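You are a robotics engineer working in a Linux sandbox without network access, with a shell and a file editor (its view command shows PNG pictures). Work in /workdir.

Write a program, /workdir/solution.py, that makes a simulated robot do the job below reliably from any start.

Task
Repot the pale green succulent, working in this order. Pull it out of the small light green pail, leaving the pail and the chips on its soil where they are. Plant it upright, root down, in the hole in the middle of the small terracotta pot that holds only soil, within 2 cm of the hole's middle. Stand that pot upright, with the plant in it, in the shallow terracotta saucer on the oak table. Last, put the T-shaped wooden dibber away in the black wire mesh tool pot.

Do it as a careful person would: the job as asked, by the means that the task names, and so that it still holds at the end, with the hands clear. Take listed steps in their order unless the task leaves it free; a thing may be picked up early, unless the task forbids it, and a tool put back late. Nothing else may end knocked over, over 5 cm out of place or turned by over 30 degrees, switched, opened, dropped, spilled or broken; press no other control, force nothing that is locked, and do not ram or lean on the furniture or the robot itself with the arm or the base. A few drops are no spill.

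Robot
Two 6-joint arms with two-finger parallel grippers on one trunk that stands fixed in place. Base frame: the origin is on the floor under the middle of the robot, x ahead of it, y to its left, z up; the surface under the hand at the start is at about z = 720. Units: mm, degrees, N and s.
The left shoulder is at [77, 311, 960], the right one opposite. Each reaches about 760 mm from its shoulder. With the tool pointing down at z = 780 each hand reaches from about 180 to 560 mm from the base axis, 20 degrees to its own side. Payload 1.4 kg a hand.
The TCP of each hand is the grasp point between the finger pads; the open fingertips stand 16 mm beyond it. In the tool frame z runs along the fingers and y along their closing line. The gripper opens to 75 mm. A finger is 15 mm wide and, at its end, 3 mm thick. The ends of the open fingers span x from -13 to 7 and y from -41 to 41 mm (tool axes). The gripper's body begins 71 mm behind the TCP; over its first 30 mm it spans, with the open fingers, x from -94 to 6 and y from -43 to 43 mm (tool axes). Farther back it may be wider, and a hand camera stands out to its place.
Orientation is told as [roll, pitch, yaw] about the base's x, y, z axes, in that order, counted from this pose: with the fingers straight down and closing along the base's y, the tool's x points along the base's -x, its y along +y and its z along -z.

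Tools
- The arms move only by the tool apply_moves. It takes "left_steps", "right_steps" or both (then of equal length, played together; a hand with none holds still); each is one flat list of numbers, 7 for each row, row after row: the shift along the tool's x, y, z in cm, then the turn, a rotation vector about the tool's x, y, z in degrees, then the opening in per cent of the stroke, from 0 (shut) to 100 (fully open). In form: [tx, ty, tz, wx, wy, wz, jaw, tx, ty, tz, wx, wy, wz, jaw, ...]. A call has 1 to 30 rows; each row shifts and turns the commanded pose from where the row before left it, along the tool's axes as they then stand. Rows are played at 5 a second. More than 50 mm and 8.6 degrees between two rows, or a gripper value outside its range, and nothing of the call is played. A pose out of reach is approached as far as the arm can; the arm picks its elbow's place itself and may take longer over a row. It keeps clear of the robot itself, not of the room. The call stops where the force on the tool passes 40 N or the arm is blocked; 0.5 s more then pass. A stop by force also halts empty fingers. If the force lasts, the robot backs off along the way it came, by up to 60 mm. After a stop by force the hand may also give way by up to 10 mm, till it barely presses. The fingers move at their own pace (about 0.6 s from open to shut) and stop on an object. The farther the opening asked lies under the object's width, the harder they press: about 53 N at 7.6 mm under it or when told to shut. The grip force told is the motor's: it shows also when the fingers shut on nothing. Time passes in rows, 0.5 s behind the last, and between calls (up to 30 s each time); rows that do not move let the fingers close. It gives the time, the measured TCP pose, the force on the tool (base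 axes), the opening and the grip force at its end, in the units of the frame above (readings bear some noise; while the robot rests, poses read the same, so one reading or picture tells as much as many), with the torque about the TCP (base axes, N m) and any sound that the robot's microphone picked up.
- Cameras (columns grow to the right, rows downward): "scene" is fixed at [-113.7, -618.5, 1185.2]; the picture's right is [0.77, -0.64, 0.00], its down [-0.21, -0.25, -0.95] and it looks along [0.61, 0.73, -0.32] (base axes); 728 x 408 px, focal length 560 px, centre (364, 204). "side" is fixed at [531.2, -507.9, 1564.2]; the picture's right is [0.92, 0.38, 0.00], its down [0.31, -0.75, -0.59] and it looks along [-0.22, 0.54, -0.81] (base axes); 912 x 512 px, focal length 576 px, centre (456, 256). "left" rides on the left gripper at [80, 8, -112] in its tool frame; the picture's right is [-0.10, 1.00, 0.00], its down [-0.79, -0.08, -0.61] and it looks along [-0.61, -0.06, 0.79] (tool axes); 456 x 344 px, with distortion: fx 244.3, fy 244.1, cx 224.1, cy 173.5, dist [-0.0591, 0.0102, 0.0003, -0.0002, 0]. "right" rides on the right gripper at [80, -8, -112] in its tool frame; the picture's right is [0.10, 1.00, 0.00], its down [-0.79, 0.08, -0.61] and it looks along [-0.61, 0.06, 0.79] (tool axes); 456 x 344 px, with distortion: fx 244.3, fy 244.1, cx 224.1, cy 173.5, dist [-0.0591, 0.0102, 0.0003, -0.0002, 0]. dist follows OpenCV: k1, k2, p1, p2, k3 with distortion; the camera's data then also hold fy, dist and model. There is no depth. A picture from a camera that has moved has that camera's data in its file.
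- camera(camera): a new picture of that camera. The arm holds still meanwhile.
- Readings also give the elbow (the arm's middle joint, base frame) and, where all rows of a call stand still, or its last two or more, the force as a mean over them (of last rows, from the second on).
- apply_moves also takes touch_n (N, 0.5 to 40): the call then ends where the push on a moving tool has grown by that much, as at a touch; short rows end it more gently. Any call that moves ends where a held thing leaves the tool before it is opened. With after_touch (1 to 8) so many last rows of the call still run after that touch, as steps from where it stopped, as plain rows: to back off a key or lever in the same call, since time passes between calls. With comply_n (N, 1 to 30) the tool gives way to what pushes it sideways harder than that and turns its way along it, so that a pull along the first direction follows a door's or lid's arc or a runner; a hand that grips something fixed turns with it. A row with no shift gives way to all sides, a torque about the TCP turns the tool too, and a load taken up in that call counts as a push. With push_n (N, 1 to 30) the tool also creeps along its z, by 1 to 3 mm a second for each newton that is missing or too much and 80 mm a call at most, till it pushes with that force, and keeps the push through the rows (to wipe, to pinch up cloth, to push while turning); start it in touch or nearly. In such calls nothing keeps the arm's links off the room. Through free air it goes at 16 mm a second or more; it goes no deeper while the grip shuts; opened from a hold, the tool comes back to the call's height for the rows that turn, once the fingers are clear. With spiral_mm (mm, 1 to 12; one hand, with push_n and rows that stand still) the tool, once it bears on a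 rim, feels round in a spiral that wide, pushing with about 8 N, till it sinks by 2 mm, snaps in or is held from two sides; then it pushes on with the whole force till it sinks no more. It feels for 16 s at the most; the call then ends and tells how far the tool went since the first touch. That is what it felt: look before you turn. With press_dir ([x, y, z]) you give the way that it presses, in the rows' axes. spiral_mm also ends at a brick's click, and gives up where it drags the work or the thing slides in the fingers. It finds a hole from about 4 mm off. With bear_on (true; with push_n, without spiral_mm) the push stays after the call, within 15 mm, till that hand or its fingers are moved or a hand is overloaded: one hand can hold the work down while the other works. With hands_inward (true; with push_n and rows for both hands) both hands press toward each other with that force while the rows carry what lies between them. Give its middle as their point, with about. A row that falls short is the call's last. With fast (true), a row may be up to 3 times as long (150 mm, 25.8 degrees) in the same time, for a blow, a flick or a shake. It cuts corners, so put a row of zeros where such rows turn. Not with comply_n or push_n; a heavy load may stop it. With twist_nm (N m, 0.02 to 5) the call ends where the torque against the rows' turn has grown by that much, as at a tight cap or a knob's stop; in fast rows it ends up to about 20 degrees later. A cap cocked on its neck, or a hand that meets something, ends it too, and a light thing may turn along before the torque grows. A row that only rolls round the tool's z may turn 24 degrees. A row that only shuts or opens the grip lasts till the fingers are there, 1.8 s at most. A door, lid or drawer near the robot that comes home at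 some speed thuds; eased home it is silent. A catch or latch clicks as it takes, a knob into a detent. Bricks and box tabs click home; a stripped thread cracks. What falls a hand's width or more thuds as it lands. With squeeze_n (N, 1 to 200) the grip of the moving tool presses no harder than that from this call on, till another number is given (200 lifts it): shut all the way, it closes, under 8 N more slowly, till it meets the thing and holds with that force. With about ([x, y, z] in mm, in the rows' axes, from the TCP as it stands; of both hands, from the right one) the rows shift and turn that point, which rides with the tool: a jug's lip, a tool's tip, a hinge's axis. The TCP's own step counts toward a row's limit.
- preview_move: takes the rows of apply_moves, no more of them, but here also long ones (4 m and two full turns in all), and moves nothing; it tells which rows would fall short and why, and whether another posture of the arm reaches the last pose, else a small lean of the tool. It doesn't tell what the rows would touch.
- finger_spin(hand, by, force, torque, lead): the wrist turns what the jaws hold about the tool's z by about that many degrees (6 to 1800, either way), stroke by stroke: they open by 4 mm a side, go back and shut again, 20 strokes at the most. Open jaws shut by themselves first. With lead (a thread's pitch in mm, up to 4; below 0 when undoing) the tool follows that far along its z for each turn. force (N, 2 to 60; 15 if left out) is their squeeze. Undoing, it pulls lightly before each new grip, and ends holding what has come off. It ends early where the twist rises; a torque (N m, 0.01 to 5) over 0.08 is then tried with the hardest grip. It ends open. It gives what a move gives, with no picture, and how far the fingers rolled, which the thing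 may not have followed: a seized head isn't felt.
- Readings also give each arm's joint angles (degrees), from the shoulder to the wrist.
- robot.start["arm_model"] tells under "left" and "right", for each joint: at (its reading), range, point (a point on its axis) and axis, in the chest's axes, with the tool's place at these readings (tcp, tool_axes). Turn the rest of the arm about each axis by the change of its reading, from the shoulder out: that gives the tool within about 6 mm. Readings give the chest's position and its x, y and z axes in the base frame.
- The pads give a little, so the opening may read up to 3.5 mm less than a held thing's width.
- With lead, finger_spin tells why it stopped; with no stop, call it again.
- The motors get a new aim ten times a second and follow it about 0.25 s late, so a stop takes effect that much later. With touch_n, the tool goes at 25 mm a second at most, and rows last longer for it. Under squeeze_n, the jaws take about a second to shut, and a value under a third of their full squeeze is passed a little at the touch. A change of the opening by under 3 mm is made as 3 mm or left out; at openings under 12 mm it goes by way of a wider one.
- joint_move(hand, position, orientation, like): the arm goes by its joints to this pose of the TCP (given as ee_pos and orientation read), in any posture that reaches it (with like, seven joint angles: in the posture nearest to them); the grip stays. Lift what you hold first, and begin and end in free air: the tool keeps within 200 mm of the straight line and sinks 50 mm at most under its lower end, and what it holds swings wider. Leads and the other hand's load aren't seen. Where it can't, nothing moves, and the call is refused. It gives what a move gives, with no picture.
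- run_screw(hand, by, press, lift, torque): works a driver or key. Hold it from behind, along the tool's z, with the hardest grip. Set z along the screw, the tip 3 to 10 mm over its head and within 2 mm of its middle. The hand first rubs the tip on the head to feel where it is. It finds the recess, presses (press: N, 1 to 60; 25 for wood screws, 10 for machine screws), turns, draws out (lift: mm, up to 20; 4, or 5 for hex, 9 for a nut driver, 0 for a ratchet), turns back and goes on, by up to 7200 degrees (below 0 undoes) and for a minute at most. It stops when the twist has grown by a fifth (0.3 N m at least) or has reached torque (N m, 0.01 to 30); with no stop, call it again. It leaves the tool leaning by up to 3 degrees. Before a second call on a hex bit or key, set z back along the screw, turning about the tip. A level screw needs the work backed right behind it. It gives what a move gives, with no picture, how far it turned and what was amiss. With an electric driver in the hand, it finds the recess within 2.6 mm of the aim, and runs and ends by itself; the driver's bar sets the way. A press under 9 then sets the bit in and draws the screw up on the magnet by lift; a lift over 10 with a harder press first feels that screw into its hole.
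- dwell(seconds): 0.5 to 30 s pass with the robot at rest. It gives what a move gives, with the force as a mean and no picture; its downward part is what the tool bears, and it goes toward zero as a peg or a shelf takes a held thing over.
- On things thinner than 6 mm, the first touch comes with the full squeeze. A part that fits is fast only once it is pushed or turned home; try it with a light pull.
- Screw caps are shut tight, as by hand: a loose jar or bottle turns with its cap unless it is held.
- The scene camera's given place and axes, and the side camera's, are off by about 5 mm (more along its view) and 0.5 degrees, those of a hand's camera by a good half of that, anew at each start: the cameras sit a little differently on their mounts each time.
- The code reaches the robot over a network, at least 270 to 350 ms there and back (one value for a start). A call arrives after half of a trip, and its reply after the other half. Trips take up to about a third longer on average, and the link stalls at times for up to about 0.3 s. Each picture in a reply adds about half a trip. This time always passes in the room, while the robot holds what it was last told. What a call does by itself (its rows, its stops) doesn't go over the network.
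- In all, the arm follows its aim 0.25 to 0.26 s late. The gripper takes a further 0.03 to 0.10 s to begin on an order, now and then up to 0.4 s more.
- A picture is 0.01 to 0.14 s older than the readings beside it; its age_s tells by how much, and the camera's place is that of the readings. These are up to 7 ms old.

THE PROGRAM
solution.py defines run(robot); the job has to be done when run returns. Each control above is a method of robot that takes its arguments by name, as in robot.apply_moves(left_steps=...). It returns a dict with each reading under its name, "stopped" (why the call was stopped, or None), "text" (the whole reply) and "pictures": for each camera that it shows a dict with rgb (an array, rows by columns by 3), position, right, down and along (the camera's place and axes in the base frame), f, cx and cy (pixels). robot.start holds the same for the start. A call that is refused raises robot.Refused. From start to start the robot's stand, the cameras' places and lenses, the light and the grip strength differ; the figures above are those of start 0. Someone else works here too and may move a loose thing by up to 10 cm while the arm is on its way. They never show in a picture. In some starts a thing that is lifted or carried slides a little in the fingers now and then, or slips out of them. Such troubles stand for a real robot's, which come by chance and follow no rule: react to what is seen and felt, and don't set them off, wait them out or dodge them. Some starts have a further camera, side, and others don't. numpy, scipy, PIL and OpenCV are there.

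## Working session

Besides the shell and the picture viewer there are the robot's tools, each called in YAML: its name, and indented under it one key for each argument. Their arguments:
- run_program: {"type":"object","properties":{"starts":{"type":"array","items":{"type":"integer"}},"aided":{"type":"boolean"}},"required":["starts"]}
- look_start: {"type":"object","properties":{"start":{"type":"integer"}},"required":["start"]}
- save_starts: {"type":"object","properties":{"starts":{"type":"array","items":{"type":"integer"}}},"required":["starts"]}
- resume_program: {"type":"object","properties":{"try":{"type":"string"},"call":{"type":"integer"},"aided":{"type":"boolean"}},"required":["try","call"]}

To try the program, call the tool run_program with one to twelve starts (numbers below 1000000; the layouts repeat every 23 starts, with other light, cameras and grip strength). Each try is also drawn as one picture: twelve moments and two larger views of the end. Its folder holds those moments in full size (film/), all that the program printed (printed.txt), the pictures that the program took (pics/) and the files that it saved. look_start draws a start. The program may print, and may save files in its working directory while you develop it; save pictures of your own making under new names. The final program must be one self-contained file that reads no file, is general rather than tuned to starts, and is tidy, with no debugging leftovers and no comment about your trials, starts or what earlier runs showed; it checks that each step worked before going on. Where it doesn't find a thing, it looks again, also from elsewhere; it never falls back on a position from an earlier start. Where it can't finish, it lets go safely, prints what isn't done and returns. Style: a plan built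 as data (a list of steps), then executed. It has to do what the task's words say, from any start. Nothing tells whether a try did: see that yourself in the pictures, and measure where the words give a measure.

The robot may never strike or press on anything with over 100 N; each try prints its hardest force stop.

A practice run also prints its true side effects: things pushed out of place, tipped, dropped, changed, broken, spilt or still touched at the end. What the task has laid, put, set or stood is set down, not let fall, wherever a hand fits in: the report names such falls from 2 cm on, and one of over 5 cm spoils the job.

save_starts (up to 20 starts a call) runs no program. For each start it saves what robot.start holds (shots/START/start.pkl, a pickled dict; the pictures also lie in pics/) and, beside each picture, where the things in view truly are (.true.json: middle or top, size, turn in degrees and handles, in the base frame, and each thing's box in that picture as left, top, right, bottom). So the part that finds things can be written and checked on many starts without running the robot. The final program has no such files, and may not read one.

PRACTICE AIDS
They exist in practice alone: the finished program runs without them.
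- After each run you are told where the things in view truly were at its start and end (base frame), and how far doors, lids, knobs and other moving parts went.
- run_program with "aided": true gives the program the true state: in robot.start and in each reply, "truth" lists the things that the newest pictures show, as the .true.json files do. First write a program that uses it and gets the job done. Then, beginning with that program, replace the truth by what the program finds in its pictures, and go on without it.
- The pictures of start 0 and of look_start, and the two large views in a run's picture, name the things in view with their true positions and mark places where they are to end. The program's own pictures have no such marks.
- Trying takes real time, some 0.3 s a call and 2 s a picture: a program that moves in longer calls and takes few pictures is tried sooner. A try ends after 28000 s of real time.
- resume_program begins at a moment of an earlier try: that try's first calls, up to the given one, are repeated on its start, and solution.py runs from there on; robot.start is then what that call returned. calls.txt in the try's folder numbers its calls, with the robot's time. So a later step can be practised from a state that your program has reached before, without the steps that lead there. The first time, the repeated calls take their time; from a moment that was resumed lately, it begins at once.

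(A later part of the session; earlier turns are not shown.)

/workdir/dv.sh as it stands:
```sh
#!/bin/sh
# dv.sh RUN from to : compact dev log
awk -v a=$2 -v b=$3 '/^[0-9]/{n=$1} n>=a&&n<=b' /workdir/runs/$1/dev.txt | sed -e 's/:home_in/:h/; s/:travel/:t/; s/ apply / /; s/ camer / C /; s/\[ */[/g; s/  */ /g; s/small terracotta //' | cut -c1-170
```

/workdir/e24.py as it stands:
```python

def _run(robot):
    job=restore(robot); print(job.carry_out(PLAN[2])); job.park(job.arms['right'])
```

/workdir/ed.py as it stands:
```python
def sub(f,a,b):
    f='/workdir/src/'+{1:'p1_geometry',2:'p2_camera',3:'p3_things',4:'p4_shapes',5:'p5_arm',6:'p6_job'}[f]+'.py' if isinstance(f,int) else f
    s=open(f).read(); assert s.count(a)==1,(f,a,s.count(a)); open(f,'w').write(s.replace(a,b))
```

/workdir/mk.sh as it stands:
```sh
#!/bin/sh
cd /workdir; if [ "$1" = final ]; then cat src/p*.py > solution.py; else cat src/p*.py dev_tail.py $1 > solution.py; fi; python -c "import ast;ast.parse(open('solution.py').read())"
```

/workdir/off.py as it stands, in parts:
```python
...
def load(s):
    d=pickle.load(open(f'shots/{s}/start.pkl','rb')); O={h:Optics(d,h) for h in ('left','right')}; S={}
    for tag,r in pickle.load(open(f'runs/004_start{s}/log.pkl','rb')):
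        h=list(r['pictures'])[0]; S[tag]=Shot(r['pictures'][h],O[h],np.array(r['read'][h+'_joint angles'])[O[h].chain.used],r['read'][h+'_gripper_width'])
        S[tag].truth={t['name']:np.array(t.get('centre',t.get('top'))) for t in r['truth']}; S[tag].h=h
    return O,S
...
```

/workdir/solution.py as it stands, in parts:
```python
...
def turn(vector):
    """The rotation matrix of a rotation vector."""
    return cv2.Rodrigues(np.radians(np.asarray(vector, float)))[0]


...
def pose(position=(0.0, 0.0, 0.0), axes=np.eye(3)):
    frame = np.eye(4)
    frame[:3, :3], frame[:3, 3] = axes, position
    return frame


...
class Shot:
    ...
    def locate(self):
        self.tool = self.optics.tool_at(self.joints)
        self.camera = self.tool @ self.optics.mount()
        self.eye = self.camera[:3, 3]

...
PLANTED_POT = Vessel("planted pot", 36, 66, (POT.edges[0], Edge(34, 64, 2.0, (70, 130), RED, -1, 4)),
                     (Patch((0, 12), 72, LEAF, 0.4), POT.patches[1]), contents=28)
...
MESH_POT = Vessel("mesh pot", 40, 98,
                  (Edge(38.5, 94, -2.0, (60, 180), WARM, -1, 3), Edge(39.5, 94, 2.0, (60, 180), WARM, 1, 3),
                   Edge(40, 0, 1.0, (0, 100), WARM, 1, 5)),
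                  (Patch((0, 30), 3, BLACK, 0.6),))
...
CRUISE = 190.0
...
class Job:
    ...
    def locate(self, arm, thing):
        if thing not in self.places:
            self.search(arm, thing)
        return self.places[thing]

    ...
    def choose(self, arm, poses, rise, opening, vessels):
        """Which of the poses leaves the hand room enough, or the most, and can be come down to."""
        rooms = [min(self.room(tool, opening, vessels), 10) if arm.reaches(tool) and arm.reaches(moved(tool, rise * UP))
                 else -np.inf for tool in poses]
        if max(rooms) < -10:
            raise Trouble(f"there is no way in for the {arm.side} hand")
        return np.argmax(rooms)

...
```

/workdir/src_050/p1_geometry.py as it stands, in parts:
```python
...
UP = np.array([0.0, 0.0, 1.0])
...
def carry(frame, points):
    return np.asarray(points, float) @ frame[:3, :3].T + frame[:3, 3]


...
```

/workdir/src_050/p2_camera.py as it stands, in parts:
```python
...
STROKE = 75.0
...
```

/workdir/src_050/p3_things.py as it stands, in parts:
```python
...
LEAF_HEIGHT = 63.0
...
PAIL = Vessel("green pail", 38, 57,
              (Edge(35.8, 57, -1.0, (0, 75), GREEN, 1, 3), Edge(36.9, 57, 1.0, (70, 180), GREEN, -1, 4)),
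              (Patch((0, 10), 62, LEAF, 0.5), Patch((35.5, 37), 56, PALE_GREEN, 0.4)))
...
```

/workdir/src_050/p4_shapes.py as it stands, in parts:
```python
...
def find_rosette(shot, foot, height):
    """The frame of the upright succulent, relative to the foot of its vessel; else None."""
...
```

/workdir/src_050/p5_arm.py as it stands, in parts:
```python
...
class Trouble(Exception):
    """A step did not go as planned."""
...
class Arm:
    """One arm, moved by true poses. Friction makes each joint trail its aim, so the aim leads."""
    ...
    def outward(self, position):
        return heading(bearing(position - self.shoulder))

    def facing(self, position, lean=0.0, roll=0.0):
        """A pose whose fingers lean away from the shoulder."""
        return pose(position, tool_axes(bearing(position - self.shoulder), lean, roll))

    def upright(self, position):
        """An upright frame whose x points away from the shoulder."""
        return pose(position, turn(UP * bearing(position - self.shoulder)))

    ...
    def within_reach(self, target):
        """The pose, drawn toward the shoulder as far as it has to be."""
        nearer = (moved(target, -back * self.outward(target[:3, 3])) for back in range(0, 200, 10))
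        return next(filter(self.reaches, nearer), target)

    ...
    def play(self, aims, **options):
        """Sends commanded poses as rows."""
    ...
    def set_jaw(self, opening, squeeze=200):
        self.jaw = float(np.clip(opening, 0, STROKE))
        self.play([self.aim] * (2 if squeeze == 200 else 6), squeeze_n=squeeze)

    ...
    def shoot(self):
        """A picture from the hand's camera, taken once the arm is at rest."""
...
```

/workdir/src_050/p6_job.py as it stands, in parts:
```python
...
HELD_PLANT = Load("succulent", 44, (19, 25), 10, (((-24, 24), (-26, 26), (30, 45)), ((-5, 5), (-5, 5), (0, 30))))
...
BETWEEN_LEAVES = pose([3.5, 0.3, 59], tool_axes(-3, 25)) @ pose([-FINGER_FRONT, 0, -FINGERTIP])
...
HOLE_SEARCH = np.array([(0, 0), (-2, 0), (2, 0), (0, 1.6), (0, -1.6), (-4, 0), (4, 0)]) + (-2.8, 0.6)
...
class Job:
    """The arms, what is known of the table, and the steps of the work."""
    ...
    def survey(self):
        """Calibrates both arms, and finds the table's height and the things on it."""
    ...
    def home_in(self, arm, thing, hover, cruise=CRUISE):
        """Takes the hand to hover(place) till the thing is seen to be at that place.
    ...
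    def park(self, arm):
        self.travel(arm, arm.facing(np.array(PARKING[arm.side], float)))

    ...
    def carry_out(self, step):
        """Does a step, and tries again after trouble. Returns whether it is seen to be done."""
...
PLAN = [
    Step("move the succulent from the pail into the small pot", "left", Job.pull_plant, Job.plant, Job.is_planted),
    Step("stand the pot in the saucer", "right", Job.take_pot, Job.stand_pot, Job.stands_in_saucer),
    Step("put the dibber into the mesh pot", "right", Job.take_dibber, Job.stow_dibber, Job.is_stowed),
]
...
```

```bash
cd /workdir && python - <<'E'
from ed import sub
sub(4,"if max(likeness) > 0.7 else None","if max(likeness) > 0.58 else None")
sub(6,"[(0, 0), (-2, 0), (2, 0), (0, 1.6), (0, -1.6), (-4, 0), (4, 0)]) + (-2.8, 0.6)","[(0, 0), (2, 0), (-2, 0), (0, 1.6), (0, -1.6), (4, 0), (-4, 0)]) + (-2.4, 0.6)")
sub(6,'''    def pull_plant(self, arm):
        pail, shot = self.home_in(arm, PAIL, lambda place: arm.within_reach(
            arm.facing(place[:3, 3] + 140 * UP - 10 * arm.outward(place[:3, 3]), 7, 30)))
        rosette = find_rosette(shot, pail[:3, 3], LEAF_HEIGHT)
        if rosette is None:
            raise Trouble("the succulent isn't to be seen in the pail")

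        def grasp(place):
            return place @ rosette @ BETWEEN_LEAVES

        arm.jaw, way = 46, -26 * UP
''','''    def study_rosette(self, arm):
        """The succulent's frame relative to the pail's."""
        arm.jaw = STROKE
        for height, roll in ((140, 30), (170, 15), (155, 0)):
            pail, shot = self.home_in(arm, PAIL, lambda place: arm.within_reach(
                arm.facing(carry(arm.upright(place[:3, 3]), [-10, 0, height]), 7, roll)))
            rosette = find_rosette(shot, pail[:3, 3], LEAF_HEIGHT)
            if rosette is not None:
                return rosette
        raise Trouble("the succulent isn't to be seen upright in the pail")

    def pull_plant(self, arm):
        def grasp(place):
            return place @ rosette @ BETWEEN_LEAVES

        rosette = self.study_rosette(arm)
        arm.jaw, way = 46, -26 * UP
''')
E
./dv.sh 032_start6 100 107 | cut -c1-150; python st.py 032_start6 106 | tail -3; ./mk.sh "tmp/state.py e24.py"
```

```text
100 take_dibber:h:shoot C r
 spot dibber [481.6 -191.2 726.3]
101 take_dibber:set_jaw r t194 [474. -160.9 805.9] w27.1 f[0 0 1]
 glide to [478.1 -161.7 743.3]
102 take_dibber:_g r t198 [480.4 -161.9 759.9] w27.1 f[-3 0 2]
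103 take_dibber:_g r t200 [482.1 -161.5 745.1] w27.1 f[0 0 2]
104 take_dibber:_g r t203 [477.4 -161.6 771.6] w27.1 f[5 1 -4]
105 take_dibber:_g r t205 [481.1 -161.3 760.3] w27.1 f[-4 -1 2]
106 take_dibber:_g r t207 [481.4 -161.6 745.2] w27.1 f[-1 0 2]
107 take_dibber:_g r t210 [475.2 -160.8 769.5] w27.1 f[3 -1 -2]
```

```bash
cd /workdir && python - <<'E'
from ed import sub
sub(6,'''        """The succulent's frame relative to the pail's."""
        arm.jaw = STROKE
''','''        """The succulent's frame relative to the pail's."""
''')
E
./mk.sh "tmp/state.py e24.py"; ls -la tmp/state.py tmp/state_032_start6_106.py
```

```text
-rw-r--r-- 1 agent agent 18846 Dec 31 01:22 tmp/state.py
-rw-r--r-- 1 agent agent 18846 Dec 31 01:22 tmp/state_032_start6_106.py
```

resume_program:
  try: "032_start6"
  call: 106
  aided: true

```text
start 6: the program ran to its end; ended at 288 s after 35 calls; force stops 0; side effects: none; picture: runs/051_start6/film.png
truly, at the start (base frame, mm): green pail middle [550.0, 200.0, 752.0], turned -90.0 degrees; pale green succulent middle [547.0, 200.0, 773.0], turned -90.0 degrees; planting hole in the small terracotta pot top [400.0, 0.0, 749.0], turned -90.0 degrees; small terracotta pot middle [400.0, 0.0, 753.0], turned -90.0 degrees; plant saucer middle [340.0, -160.0, 734.0], turned -90.0 degrees; wooden dibber middle [480.0, -127.0, 726.0], turned -90.0 degrees; wire mesh tool pot middle [570.0, -200.0, 769.0], turned -90.0 degrees; white planted pot middle [527.0, 108.0, 784.0], turned -90.0 degrees; round terracotta planter middle [623.0, 17.0, 795.0], turned -90.0 degrees
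truly, at the end (base frame, mm): green pail middle [548.0, 200.0, 752.0], turned -82.0 degrees; pale green succulent middle [332.0, -168.0, 789.0], turned -174.0 degrees; planting hole in the small terracotta pot top [333.0, -164.0, 757.0], turned -105.0 degrees; small terracotta pot middle [333.0, -164.0, 761.0], turned -105.0 degrees; plant saucer middle [340.0, -160.0, 734.0], turned -90.0 degrees; wooden dibber middle [573.0, -196.0, 780.0], turned 90.0 degrees; wire mesh tool pot middle [573.0, -199.0, 769.0], turned -90.0 degrees; leaf brush middle [495.0, -360.0, 725.0], turned -87.0 degrees; bare-root green succulent middle [547.0, -399.0, 727.0], turned -85.0 degrees; white planted pot middle [527.0, 108.0, 784.0], turned -90.0 degrees; red-edged succulent middle [636.0, 203.0, 809.0], turned -90.0 degrees
Setback: the dibber has been moved.
True
```

```bash
cd /workdir && ./dv.sh 051_start6 0 40 | grep -vE '_g r' | sed -E 's/(pail|plant|pot|sau)\([^)]*\) ?//g' | cut -c1-130
```

```text
 choose 1 room 12
1 take_dibber:h:t:move r t211 [479.8 -161.4 841. ] w74.6 f[-1 0 -2]
2 take_dibber:h:shoot C r dib(435,-168,726,1,-98.0) mesh(573,-
 spot dibber None
3 take_dibber:h:search:t:move r t218 [433.6 -203. 937.1] w74.6 f[0 0 -2]
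4 take_dibber:h:search:shoot C r
 spot dibber [425. -229.4 726.3]
 TROUBLE the dibber has been moved
 choose 12 room 11
5 take_dibber:h:t:move r t224 [430.2 -210.2 841.5] w74.6 f[0 0 2]
6 take_dibber:h:shoot C r
 spot dibber [422.6 -231.5 726.3]
7 take_dibber:set_jaw r t226 [428.1 -210.1 838.8] w25.0 f[-4 0 1]
8 take_dibber:move r t229 [428.1 -212.5 782. ] w25.0 f[0 0 2]
 glide to [426.4 -213.3 743.6]
18 take_dibber:shoot C r
 shows True
19 take_dibber:lower r t244 [424.6 -213.5 740.9] w25.0 f[0 0 2]
20 take_dibber:lower r t246 [425.3 -213.1 738.4] w25.0 f[0 0 2]
21 take_dibber:lower r t247 [425.3 -213.1 738.3] w25.0 f[1 -1 4]
22 take_dibber:lower r t249 [425.3 -213.1 738.1] w25.0 f[1 0 5]
23 take_dibber:grip r t252 [429.7 -213. 737.2] w8.2 f[-1 0 5]
24 take_dibber:grip r t253 [429.7 -213. 737.2] w8.2 f[0 -1 6]
25 take_dibber:shift r t255 [428.7 -212.9 776.2] w8.2 f[0 0 -3]
26 stow_dibber:h:t:move r t260 [503.7 -153.7 919.6] w8.2 f[-7 -2 -2]
27 stow_dibber:h:shoot C r dib(543,-141,898,14,-162.0)
 spot mesh pot [572.6 -198.9 719.3]
 choose 7 room 128
28 stow_dibber:move r t268 [559.5 -171. 946.2] w8.2 f[5 -1 0]
29 stow_dibber:move r t272 [569.9 -193. 839.8] w8.2 f[-3 2 1]
30 stow_dibber:shoot C r dib(572,-198,793,69,94.0)
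31 stow_dibber:release r t274 [569.2 -192.8 839.4] w25.2 f[-4 1 1]
32 stow_dibber:move r t276 [563.9 -229.5 869. ] w25.2 f[0 0 -2]
33 is_stowed:t:move r t283 [508.3 -210.7 938.7] w74.9 f[-1 -1 -2]
34 is_stowed:shoot C r dib(573,-196,780,55,90.0) mesh(573,-199,769,0,-90.0)
 spot mesh pot [572.6 -198.3 719.3]
 stands_in True
35 park:t:move r t288 [282. -330.1 1000.4] w74.9 f[2 1 0]
```

```bash
cd /workdir
cat > e25.py <<'E'

def _run(robot):
    job=Job(robot); job.survey(); H={0:0,1:12,2:25,3:40}[int(robot.start['pictures']['left']['rgb'].astype(int).sum())%4 if FORCE is None else FORCE]
    print('drop at',H); first=[1]; sh=Arm.shift
    def shift(a,s,speed):
        if a.load is HELD_PLANT and first:
            first.pop()
            if H: sh(a,H*UP,speed)
            l,a.load=a.load,None; a.set_jaw(44); a.shoot()
            if H: a.jaw=0; a.load=l; sh(a,(45-H)*UP,speed); a.play([a.aim]*3)
            raise Trouble('injected')
        sh(a,s,speed)
    Arm.shift=shift
    globals()['ATTEMPTS']=3
    print(job.carry_out(PLAN[0])); job.park(job.arms['left'])
FORCE=None
E
python - <<'E'
import pickle
for s in range(0,40):
    print(s,int(pickle.load(open(f'/workdir/shots/{s}/start.pkl','rb'))['pictures']['left']['rgb'].astype(int).sum())%4,end='; ')
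E
./mk.sh e25.py
```

```text
0 1; 1 0; 2 3; 3 3; 4 3; 5 3; 6 2; 7 3; 8 2; 9 1; 10 0; 11 3; 12 3; 13 2; 14 0; 15 3; 16 1; 17 0; 18 0; 19 0; 20 1; 21 0; 22 0; 23 2; 24 2; 25 1; 26 2; 27 2; 28 2; 29 3; 30 3; 31 3; 32 3; 33 1; 34 1; 35 3; 36 3; 37 0; 38 1; 39 2; 
```

run_program:
  starts: [10,9,6,2,3]
  aided: true

```text
start 10: the program ran to its end; ended at 175 s after 88 calls; force stops 0; side effects: none; picture: runs/052_start10/film.png
truly, at the start (base frame, mm): green pail middle [500.0, 150.0, 752.0], turned -90.0 degrees; pale green succulent middle [497.0, 149.0, 773.0], turned -90.0 degrees; planting hole in the small terracotta pot top [350.0, -50.0, 749.0], turned -90.0 degrees; small terracotta pot middle [350.0, -50.0, 753.0], turned -90.0 degrees; plant saucer middle [290.0, -210.0, 734.0], turned -90.0 degrees; wooden dibber middle [430.0, -177.0, 726.0], turned -90.0 degrees; wire mesh tool pot middle [520.0, -250.0, 769.0], turned -90.0 degrees; lime succulent middle [639.0, 567.0, 893.0], turned -90.0 degrees; black glazed pot middle [640.0, 570.0, 866.0], turned -90.0 degrees; leaf brush middle [445.0, -410.0, 725.0], turned -87.0 degrees; white planted pot middle [477.0, 58.0, 784.0], turned -90.0 degrees; round terracotta planter middle [573.0, -33.0, 795.0], turned -90.0 degrees; pebble middle [551.0, 180.0, 801.0], turned -119.0 degrees; dry leaf middle [589.0, -160.0, 722.0], turned -54.0 degrees; pebble middle [584.0, 199.0, 800.0], turned -168.0 degrees
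truly, at the end (base frame, mm): green pail middle [496.0, 151.0, 752.0], turned -92.0 degrees; pale green succulent middle [349.0, -53.0, 780.0], turned -169.0 degrees; planting hole in the small terracotta pot top [350.0, -50.0, 749.0], turned -90.0 degrees; small terracotta pot middle [350.0, -50.0, 753.0], turned -90.0 degrees; plant saucer middle [290.0, -210.0, 734.0], turned -90.0 degrees; wooden dibber middle [430.0, -177.0, 726.0], turned -90.0 degrees; wire mesh tool pot middle [520.0, -250.0, 769.0], turned -90.0 degrees; leaf brush middle [445.0, -410.0, 725.0], turned -87.0 degrees; bare-root green succulent middle [496.0, -449.0, 727.0], turned -85.0 degrees; pebble middle [551.0, 180.0, 801.0], turned -119.0 degrees; pebble middle [584.0, 199.0, 800.0], turned -168.0 degrees; red-edged succulent middle [586.0, 153.0, 809.0], turned -90.0 degrees; leaf cutting middle [479.0, -550.0, 723.0], turned -73.0 degrees; white planted pot middle [477.0, 58.0, 784.0], turned -90.0 degrees; frilled terracotta pot middle [591.0, 152.0, 767.0], turned -90.0 degrees; bare-root red-tipped succulent middle [591.0, -468.0, 729.0], turned 59.0 degrees
drop at 0
Setback: injected.
True

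start 9: the program ran to its end; ended at 174 s after 90 calls; force stops 0; side effects: none; picture: runs/052_start9/film.png
truly, at the start (base frame, mm): green pail middle [550.0, 200.0, 752.0], turned -90.0 degrees; pale green succulent middle [547.0, 199.0, 773.0], turned -90.0 degrees; planting hole in the small terracotta pot top [400.0, 0.0, 749.0], turned -90.0 degrees; small terracotta pot middle [400.0, 0.0, 753.0], turned -90.0 degrees; plant saucer middle [340.0, -160.0, 734.0], turned -90.0 degrees; wooden dibber middle [480.0, -127.0, 726.0], turned -90.0 degrees; wire mesh tool pot middle [570.0, -200.0, 769.0], turned -90.0 degrees; white planted pot middle [527.0, 108.0, 784.0], turned -90.0 degrees; round terracotta planter middle [624.0, 17.0, 795.0], turned -90.0 degrees
truly, at the end (base frame, mm): green pail middle [548.0, 199.0, 752.0], turned -89.0 degrees; pale green succulent middle [400.0, -4.0, 779.0], turned -158.0 degrees; planting hole in the small terracotta pot top [400.0, 0.0, 749.0], turned -90.0 degrees; small terracotta pot middle [400.0, 0.0, 753.0], turned -90.0 degrees; plant saucer middle [340.0, -160.0, 734.0], turned -90.0 degrees; wooden dibber middle [480.0, -127.0, 726.0], turned -90.0 degrees; wire mesh tool pot middle [570.0, -200.0, 769.0], turned -90.0 degrees; leaf brush middle [495.0, -360.0, 725.0], turned -87.0 degrees; bare-root green succulent middle [546.0, -399.0, 727.0], turned -85.0 degrees; coir tuft middle [563.0, 223.0, 771.0], turned 173.0 degrees; white planted pot middle [527.0, 108.0, 784.0], turned -90.0 degrees; red-edged succulent middle [636.0, 203.0, 809.0], turned -90.0 degrees
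drop at 12
Setback: the succulent has slipped out of the fingers.
True

start 6: the program ran to its end; ended at 183 s after 91 calls; force stops 0; side effects: none; picture: runs/052_start6/film.png
truly, at the start (base frame, mm): green pail middle [550.0, 200.0, 752.0], turned -90.0 degrees; pale green succulent middle [547.0, 200.0, 773.0], turned -90.0 degrees; planting hole in the small terracotta pot top [400.0, 0.0, 749.0], turned -90.0 degrees; small terracotta pot middle [400.0, 0.0, 753.0], turned -90.0 degrees; plant saucer middle [340.0, -160.0, 734.0], turned -90.0 degrees; wooden dibber middle [480.0, -127.0, 726.0], turned -90.0 degrees; wire mesh tool pot middle [570.0, -200.0, 769.0], turned -90.0 degrees; white planted pot middle [527.0, 108.0, 784.0], turned -90.0 degrees; round terracotta planter middle [623.0, 17.0, 795.0], turned -90.0 degrees
truly, at the end (base frame, mm): green pail middle [549.0, 199.0, 752.0], turned -92.0 degrees; pale green succulent middle [400.0, -4.0, 780.0], turned -159.0 degrees; planting hole in the small terracotta pot top [400.0, 0.0, 749.0], turned -90.0 degrees; small terracotta pot middle [400.0, 0.0, 753.0], turned -90.0 degrees; plant saucer middle [340.0, -160.0, 734.0], turned -90.0 degrees; wooden dibber middle [480.0, -127.0, 726.0], turned -90.0 degrees; wire mesh tool pot middle [570.0, -200.0, 769.0], turned -90.0 degrees; leaf brush middle [495.0, -360.0, 725.0], turned -87.0 degrees; bare-root green succulent middle [547.0, -399.0, 727.0], turned -85.0 degrees; white planted pot middle [527.0, 108.0, 784.0], turned -90.0 degrees; red-edged succulent middle [636.0, 203.0, 809.0], turned -90.0 degrees
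drop at 25
Setback: the succulent has slipped out of the fingers.
True

start 2: the program ran to its end; ended at 182 s after 91 calls; force stops 0; side effects: none; picture: runs/052_start2/film.png
truly, at the start (base frame, mm): green pail middle [500.0, 200.0, 752.0], turned -90.0 degrees; pale green succulent middle [497.0, 199.0, 773.0], turned -90.0 degrees; planting hole in the small terracotta pot top [350.0, 0.0, 749.0], turned -90.0 degrees; small terracotta pot middle [350.0, 0.0, 753.0], turned -90.0 degrees; plant saucer middle [290.0, -160.0, 734.0], turned -90.0 degrees; wooden dibber middle [430.0, -127.0, 726.0], turned -90.0 degrees; wire mesh tool pot middle [520.0, -200.0, 769.0], turned -90.0 degrees; white planted pot middle [477.0, 108.0, 784.0], turned -90.0 degrees; round terracotta planter middle [574.0, 17.0, 795.0], turned -90.0 degrees; coir tuft middle [515.0, 224.0, 771.0], turned 173.0 degrees; lime succulent middle [639.0, 617.0, 893.0], turned -90.0 degrees; dry leaf middle [589.0, -110.0, 722.0], turned -54.0 degrees; leaf brush middle [445.0, -360.0, 725.0], turned -87.0 degrees; black glazed pot middle [640.0, 620.0, 866.0], turned -90.0 degrees; pebble middle [584.0, 249.0, 800.0], turned -168.0 degrees
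truly, at the end (base frame, mm): green pail middle [499.0, 199.0, 752.0], turned -90.0 degrees; pale green succulent middle [349.0, -4.0, 780.0], turned -170.0 degrees; planting hole in the small terracotta pot top [350.0, 0.0, 749.0], turned -93.0 degrees; small terracotta pot middle [350.0, 0.0, 753.0], turned -93.0 degrees; plant saucer middle [290.0, -160.0, 734.0], turned -90.0 degrees; wooden dibber middle [430.0, -127.0, 726.0], turned -90.0 degrees; wire mesh tool pot middle [520.0, -200.0, 769.0], turned -90.0 degrees; leaf brush middle [445.0, -360.0, 725.0], turned -87.0 degrees; coir tuft middle [514.0, 223.0, 771.0], turned 173.0 degrees; bare-root green succulent middle [496.0, -399.0, 727.0], turned -85.0 degrees; pebble middle [584.0, 249.0, 800.0], turned -168.0 degrees; red-edged succulent middle [586.0, 203.0, 809.0], turned -90.0 degrees; leaf cutting middle [479.0, -500.0, 723.0], turned -73.0 degrees; white planted pot middle [477.0, 108.0, 784.0], turned -90.0 degrees; frilled terracotta pot middle [591.0, 202.0, 767.0], turned -90.0 degrees; bare-root red-tipped succulent middle [591.0, -418.0, 729.0], turned 59.0 degrees
drop at 40
Setback: the succulent has slipped out of the fingers.
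True

start 3: the program ran to its end; ended at 196 s after 99 calls; force stops 0; side effects: none; picture: runs/052_start3/film.png
truly, at the start (base frame, mm): green pail middle [550.0, 200.0, 752.0], turned -90.0 degrees; pale green succulent middle [547.0, 200.0, 773.0], turned -90.0 degrees; planting hole in the small terracotta pot top [400.0, 0.0, 749.0], turned -90.0 degrees; small terracotta pot middle [400.0, 0.0, 753.0], turned -90.0 degrees; plant saucer middle [340.0, -160.0, 734.0], turned -90.0 degrees; wooden dibber middle [480.0, -127.0, 726.0], turned -90.0 degrees; wire mesh tool pot middle [570.0, -200.0, 769.0], turned -90.0 degrees; white planted pot middle [527.0, 108.0, 784.0], turned -90.0 degrees
truly, at the end (base frame, mm): green pail middle [548.0, 199.0, 752.0], turned -91.0 degrees; pale green succulent middle [400.0, -4.0, 780.0], turned -159.0 degrees; planting hole in the small terracotta pot top [400.0, 0.0, 749.0], turned -91.0 degrees; small terracotta pot middle [400.0, 0.0, 753.0], turned -91.0 degrees; plant saucer middle [340.0, -160.0, 734.0], turned -90.0 degrees; wooden dibber middle [480.0, -127.0, 726.0], turned -90.0 degrees; wire mesh tool pot middle [570.0, -200.0, 769.0], turned -90.0 degrees; leaf brush middle [495.0, -360.0, 725.0], turned -87.0 degrees; bare-root green succulent middle [547.0, -399.0, 727.0], turned -85.0 degrees; coir tuft middle [565.0, 223.0, 771.0], turned 172.0 degrees; white planted pot middle [527.0, 108.0, 784.0], turned -90.0 degrees; red-edged succulent middle [636.0, 203.0, 809.0], turned -90.0 degrees
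drop at 40
Setback: the succulent has slipped out of the fingers.
True
```

```bash
cd /workdir; for s in 6 2 3; do grep -E 'plant\(|rosette|TROUBLE' runs/052_start$s/dev.txt | sed -E 's/(pot|sau|dib|mesh)\([^)]*\) ?//g; s/home_in/h/' | sed -n 2,9p | cut -c1-140; echo; done
```

```text
28 pull_plant:study_rosette:h:travel:move apply l t72 [536.9 205.3 860.5] w74.4 f[-1  0  1]
29 pull_plant:study_rosette:h:shoot camer l
   rosette (array([-4.2,  0.6]), 25)
45 pull_plant:shoot camer l pail(549,199,752,0,-92.0) plant(545,199,774,0,-93.0)
   TROUBLE the succulent has slipped out of the fingers
48 pull_plant:study_rosette:h:travel:move apply l t108 [534.5 198.9 860.4] w0.0 f[-6  1 -1]
49 pull_plant:study_rosette:h:shoot camer l plant(546,199,774,0,-93.0)
   rosette (array([-3. ,  0.6]), 23)

28 pull_plant:study_rosette:h:travel:move apply l t72 [486.7 204.6 860.5] w74.9 f[0 0 2]
29 pull_plant:study_rosette:h:shoot camer l
   rosette (array([-4. ,  0.6]), 25)
45 pull_plant:shoot camer l pail(499,200,752,0,-91.0) plant(495,198,774,0,-117.0)
   TROUBLE the succulent has slipped out of the fingers
48 pull_plant:study_rosette:h:travel:move apply l t107 [484.6 200.1 861.3] w0.0 f[-5  1  0]
49 pull_plant:study_rosette:h:shoot camer l
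   rosette (array([-3.6,  0.6]), 0)

28 pull_plant:study_rosette:h:travel:move apply l t72 [538.2 202.2 863.2] w74.8 f[-2  0  0]
29 pull_plant:study_rosette:h:shoot camer l
   rosette (array([-4.2,  0.6]), 25)
55 pull_plant:shoot camer l pail(548,199,752,0,-91.0) plant(545,199,774,0,-91.0)
   TROUBLE the succulent has slipped out of the fingers
58 pull_plant:study_rosette:h:travel:move apply l t124 [534.5 198.6 862.5] w0.0 f[-4 -1  0]
59 pull_plant:study_rosette:h:shoot camer l
   rosette (array([-3.3,  1. ]), 25)
```

```bash
cd /workdir && ./mk.sh final && python - <<'E'
import ast,re,collections
src=open('solution.py').read(); T=ast.parse(src)
defs=[]
for n in ast.walk(T):
    if isinstance(n,(ast.FunctionDef,ast.ClassDef)): defs.append(n.name)
for n in T.body:
    if isinstance(n,ast.Assign): defs+=[x.id for t in n.targets for x in ast.walk(t) if isinstance(x,ast.Name)]
    if isinstance(n,(ast.Import,ast.ImportFrom)): defs+=[a.asname or a.name for a in n.names]
for n in ast.walk(T):
    if isinstance(n,ast.Attribute) and isinstance(n.ctx,ast.Store): defs.append(n.attr)
print('unused',[d for d in set(defs) if len(re.findall(r'\b%s\b'%d,src))<2])
L=src.split('\n'); print(len(L))
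for i,l in enumerate(L):
    if len(l)>120: print(i+1,len(l),l.strip()[:150])
for i,l in enumerate(L):
    if l.startswith('# ----'): print(i+1,repr(L[i-2][:10]),repr(L[i-1][:10]),l[-16:],repr(L[i+1][:10]),repr(L[i+2][:10]))
E
python -m pyflakes solution.py 2>&1 | head -5; grep -n -iE 'debug|trial|start [0-9]|run [0-9]|truth|open\(' solution.py
```

```text
unused ['run']
1366
1032 124 for slope, aside in ((68, 24), (60, 28)) for azimuth in (0, 20, -20, 40, -40, 60, -60, 80, -80, 100, -100)]
1098 122 [(-back, side, CRUISE + 20) for back, side in ((50, 0), (70, 80), (70, -80), (150, 0))])
1223 126 lean = leans[self.choose(arm, [grasp(self.locate(arm, PLANTED_POT), lean) for lean in leans], 50, STROKE, [MESH_POT])]
18 'from scipy' '' ------- geometry '' 'UP = np.ar'
131 '' '' --- hand cameras '' '# The outl'
408 '' '' - finding things '' ''
774 '' '' -- moving an arm '' ''
999 '' '' -------- the job '' '# Places t'
python3.13: No module named pyflakes
```

```bash
cd /workdir && python - <<'E'
from ed import sub
sub(6,'''DIBBER_STANDS = [pose(axes=turn(UP * azimuth)) @ pose([-aside, 0, 11], turn(UP * 180) @ turn([0, slope, 0]))
                 for slope, aside in ((68, 24), (60, 28)) for azimuth in (0, 20, -20, 40, -40, 60, -60, 80, -80, 100, -100)]
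''','''DIBBER_STANDS = [pose(axes=turn(UP * azimuth)) @ pose([-aside, 0, 11], turn(UP * 180) @ turn([0, slope, 0]))
                 for slope, aside in ((68, 24), (60, 28))
                 for azimuth in (0, 20, -20, 40, -40, 60, -60, 80, -80, 100, -100)]
''')
sub(6,'''            positions[:0] = carry(arm.upright(self.places[thing][:3, 3]),
                                  [(-back, side, CRUISE + 20) for back, side in ((50, 0), (70, 80), (70, -80), (150, 0))])
''','''            around = [(-back, side, CRUISE + 20) for back, side in ((50, 0), (70, 80), (70, -80), (150, 0))]
            positions[:0] = carry(arm.upright(self.places[thing][:3, 3]), around)
''')
sub(6,'''        arm.jaw, leans = STROKE, (15, 25, 35, 45)
        lean = leans[self.choose(arm, [grasp(self.locate(arm, PLANTED_POT), lean) for lean in leans], 50, STROKE, [MESH_POT])]
''','''        arm.jaw, leans = STROKE, (15, 25, 35, 45)
        pot = self.locate(arm, PLANTED_POT)
        lean = leans[self.choose(arm, [grasp(pot, lean) for lean in leans], 50, STROKE, [MESH_POT])]
''')
sub(4,'''# The dibber, counted from''','''# ------------------------------------------------------------------------------ the dibber and the succulent

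# The dibber, counted from''')
sub(3,'''# ------------------------------------------------------------------------------ finding things''','''# ------------------------------------------------------------------------------ finding vessels''')
sub(6,'''# Where to try the root in turn, ahead and to the left of where the hole seems to be. Short is better
# than long, as the hand slides ahead when the root meets the soil.''','''# Where to try the root in turn, ahead and to the left of where the hole seems to be. The aim is a little
# short, as the soft arm gives way ahead when the root meets the soil.''')
E
./mk.sh final; awk 'length>120' solution.py | wc -l; cp solution.py final_053.py; md5sum solution.py; tail -45 solution.py | head -12
```

```text
0
354c8e9cb545c3755e367e3dae1b876f  solution.py
                        break
                    step.take(self, arm)
                taken = True
                step.put(self, arm)
            except self.troubles as trouble:
                print(f"Setback: {trouble}.")
                self.back_off(arm)
        if arm.load:
            self.put_back(arm)
        return done
```

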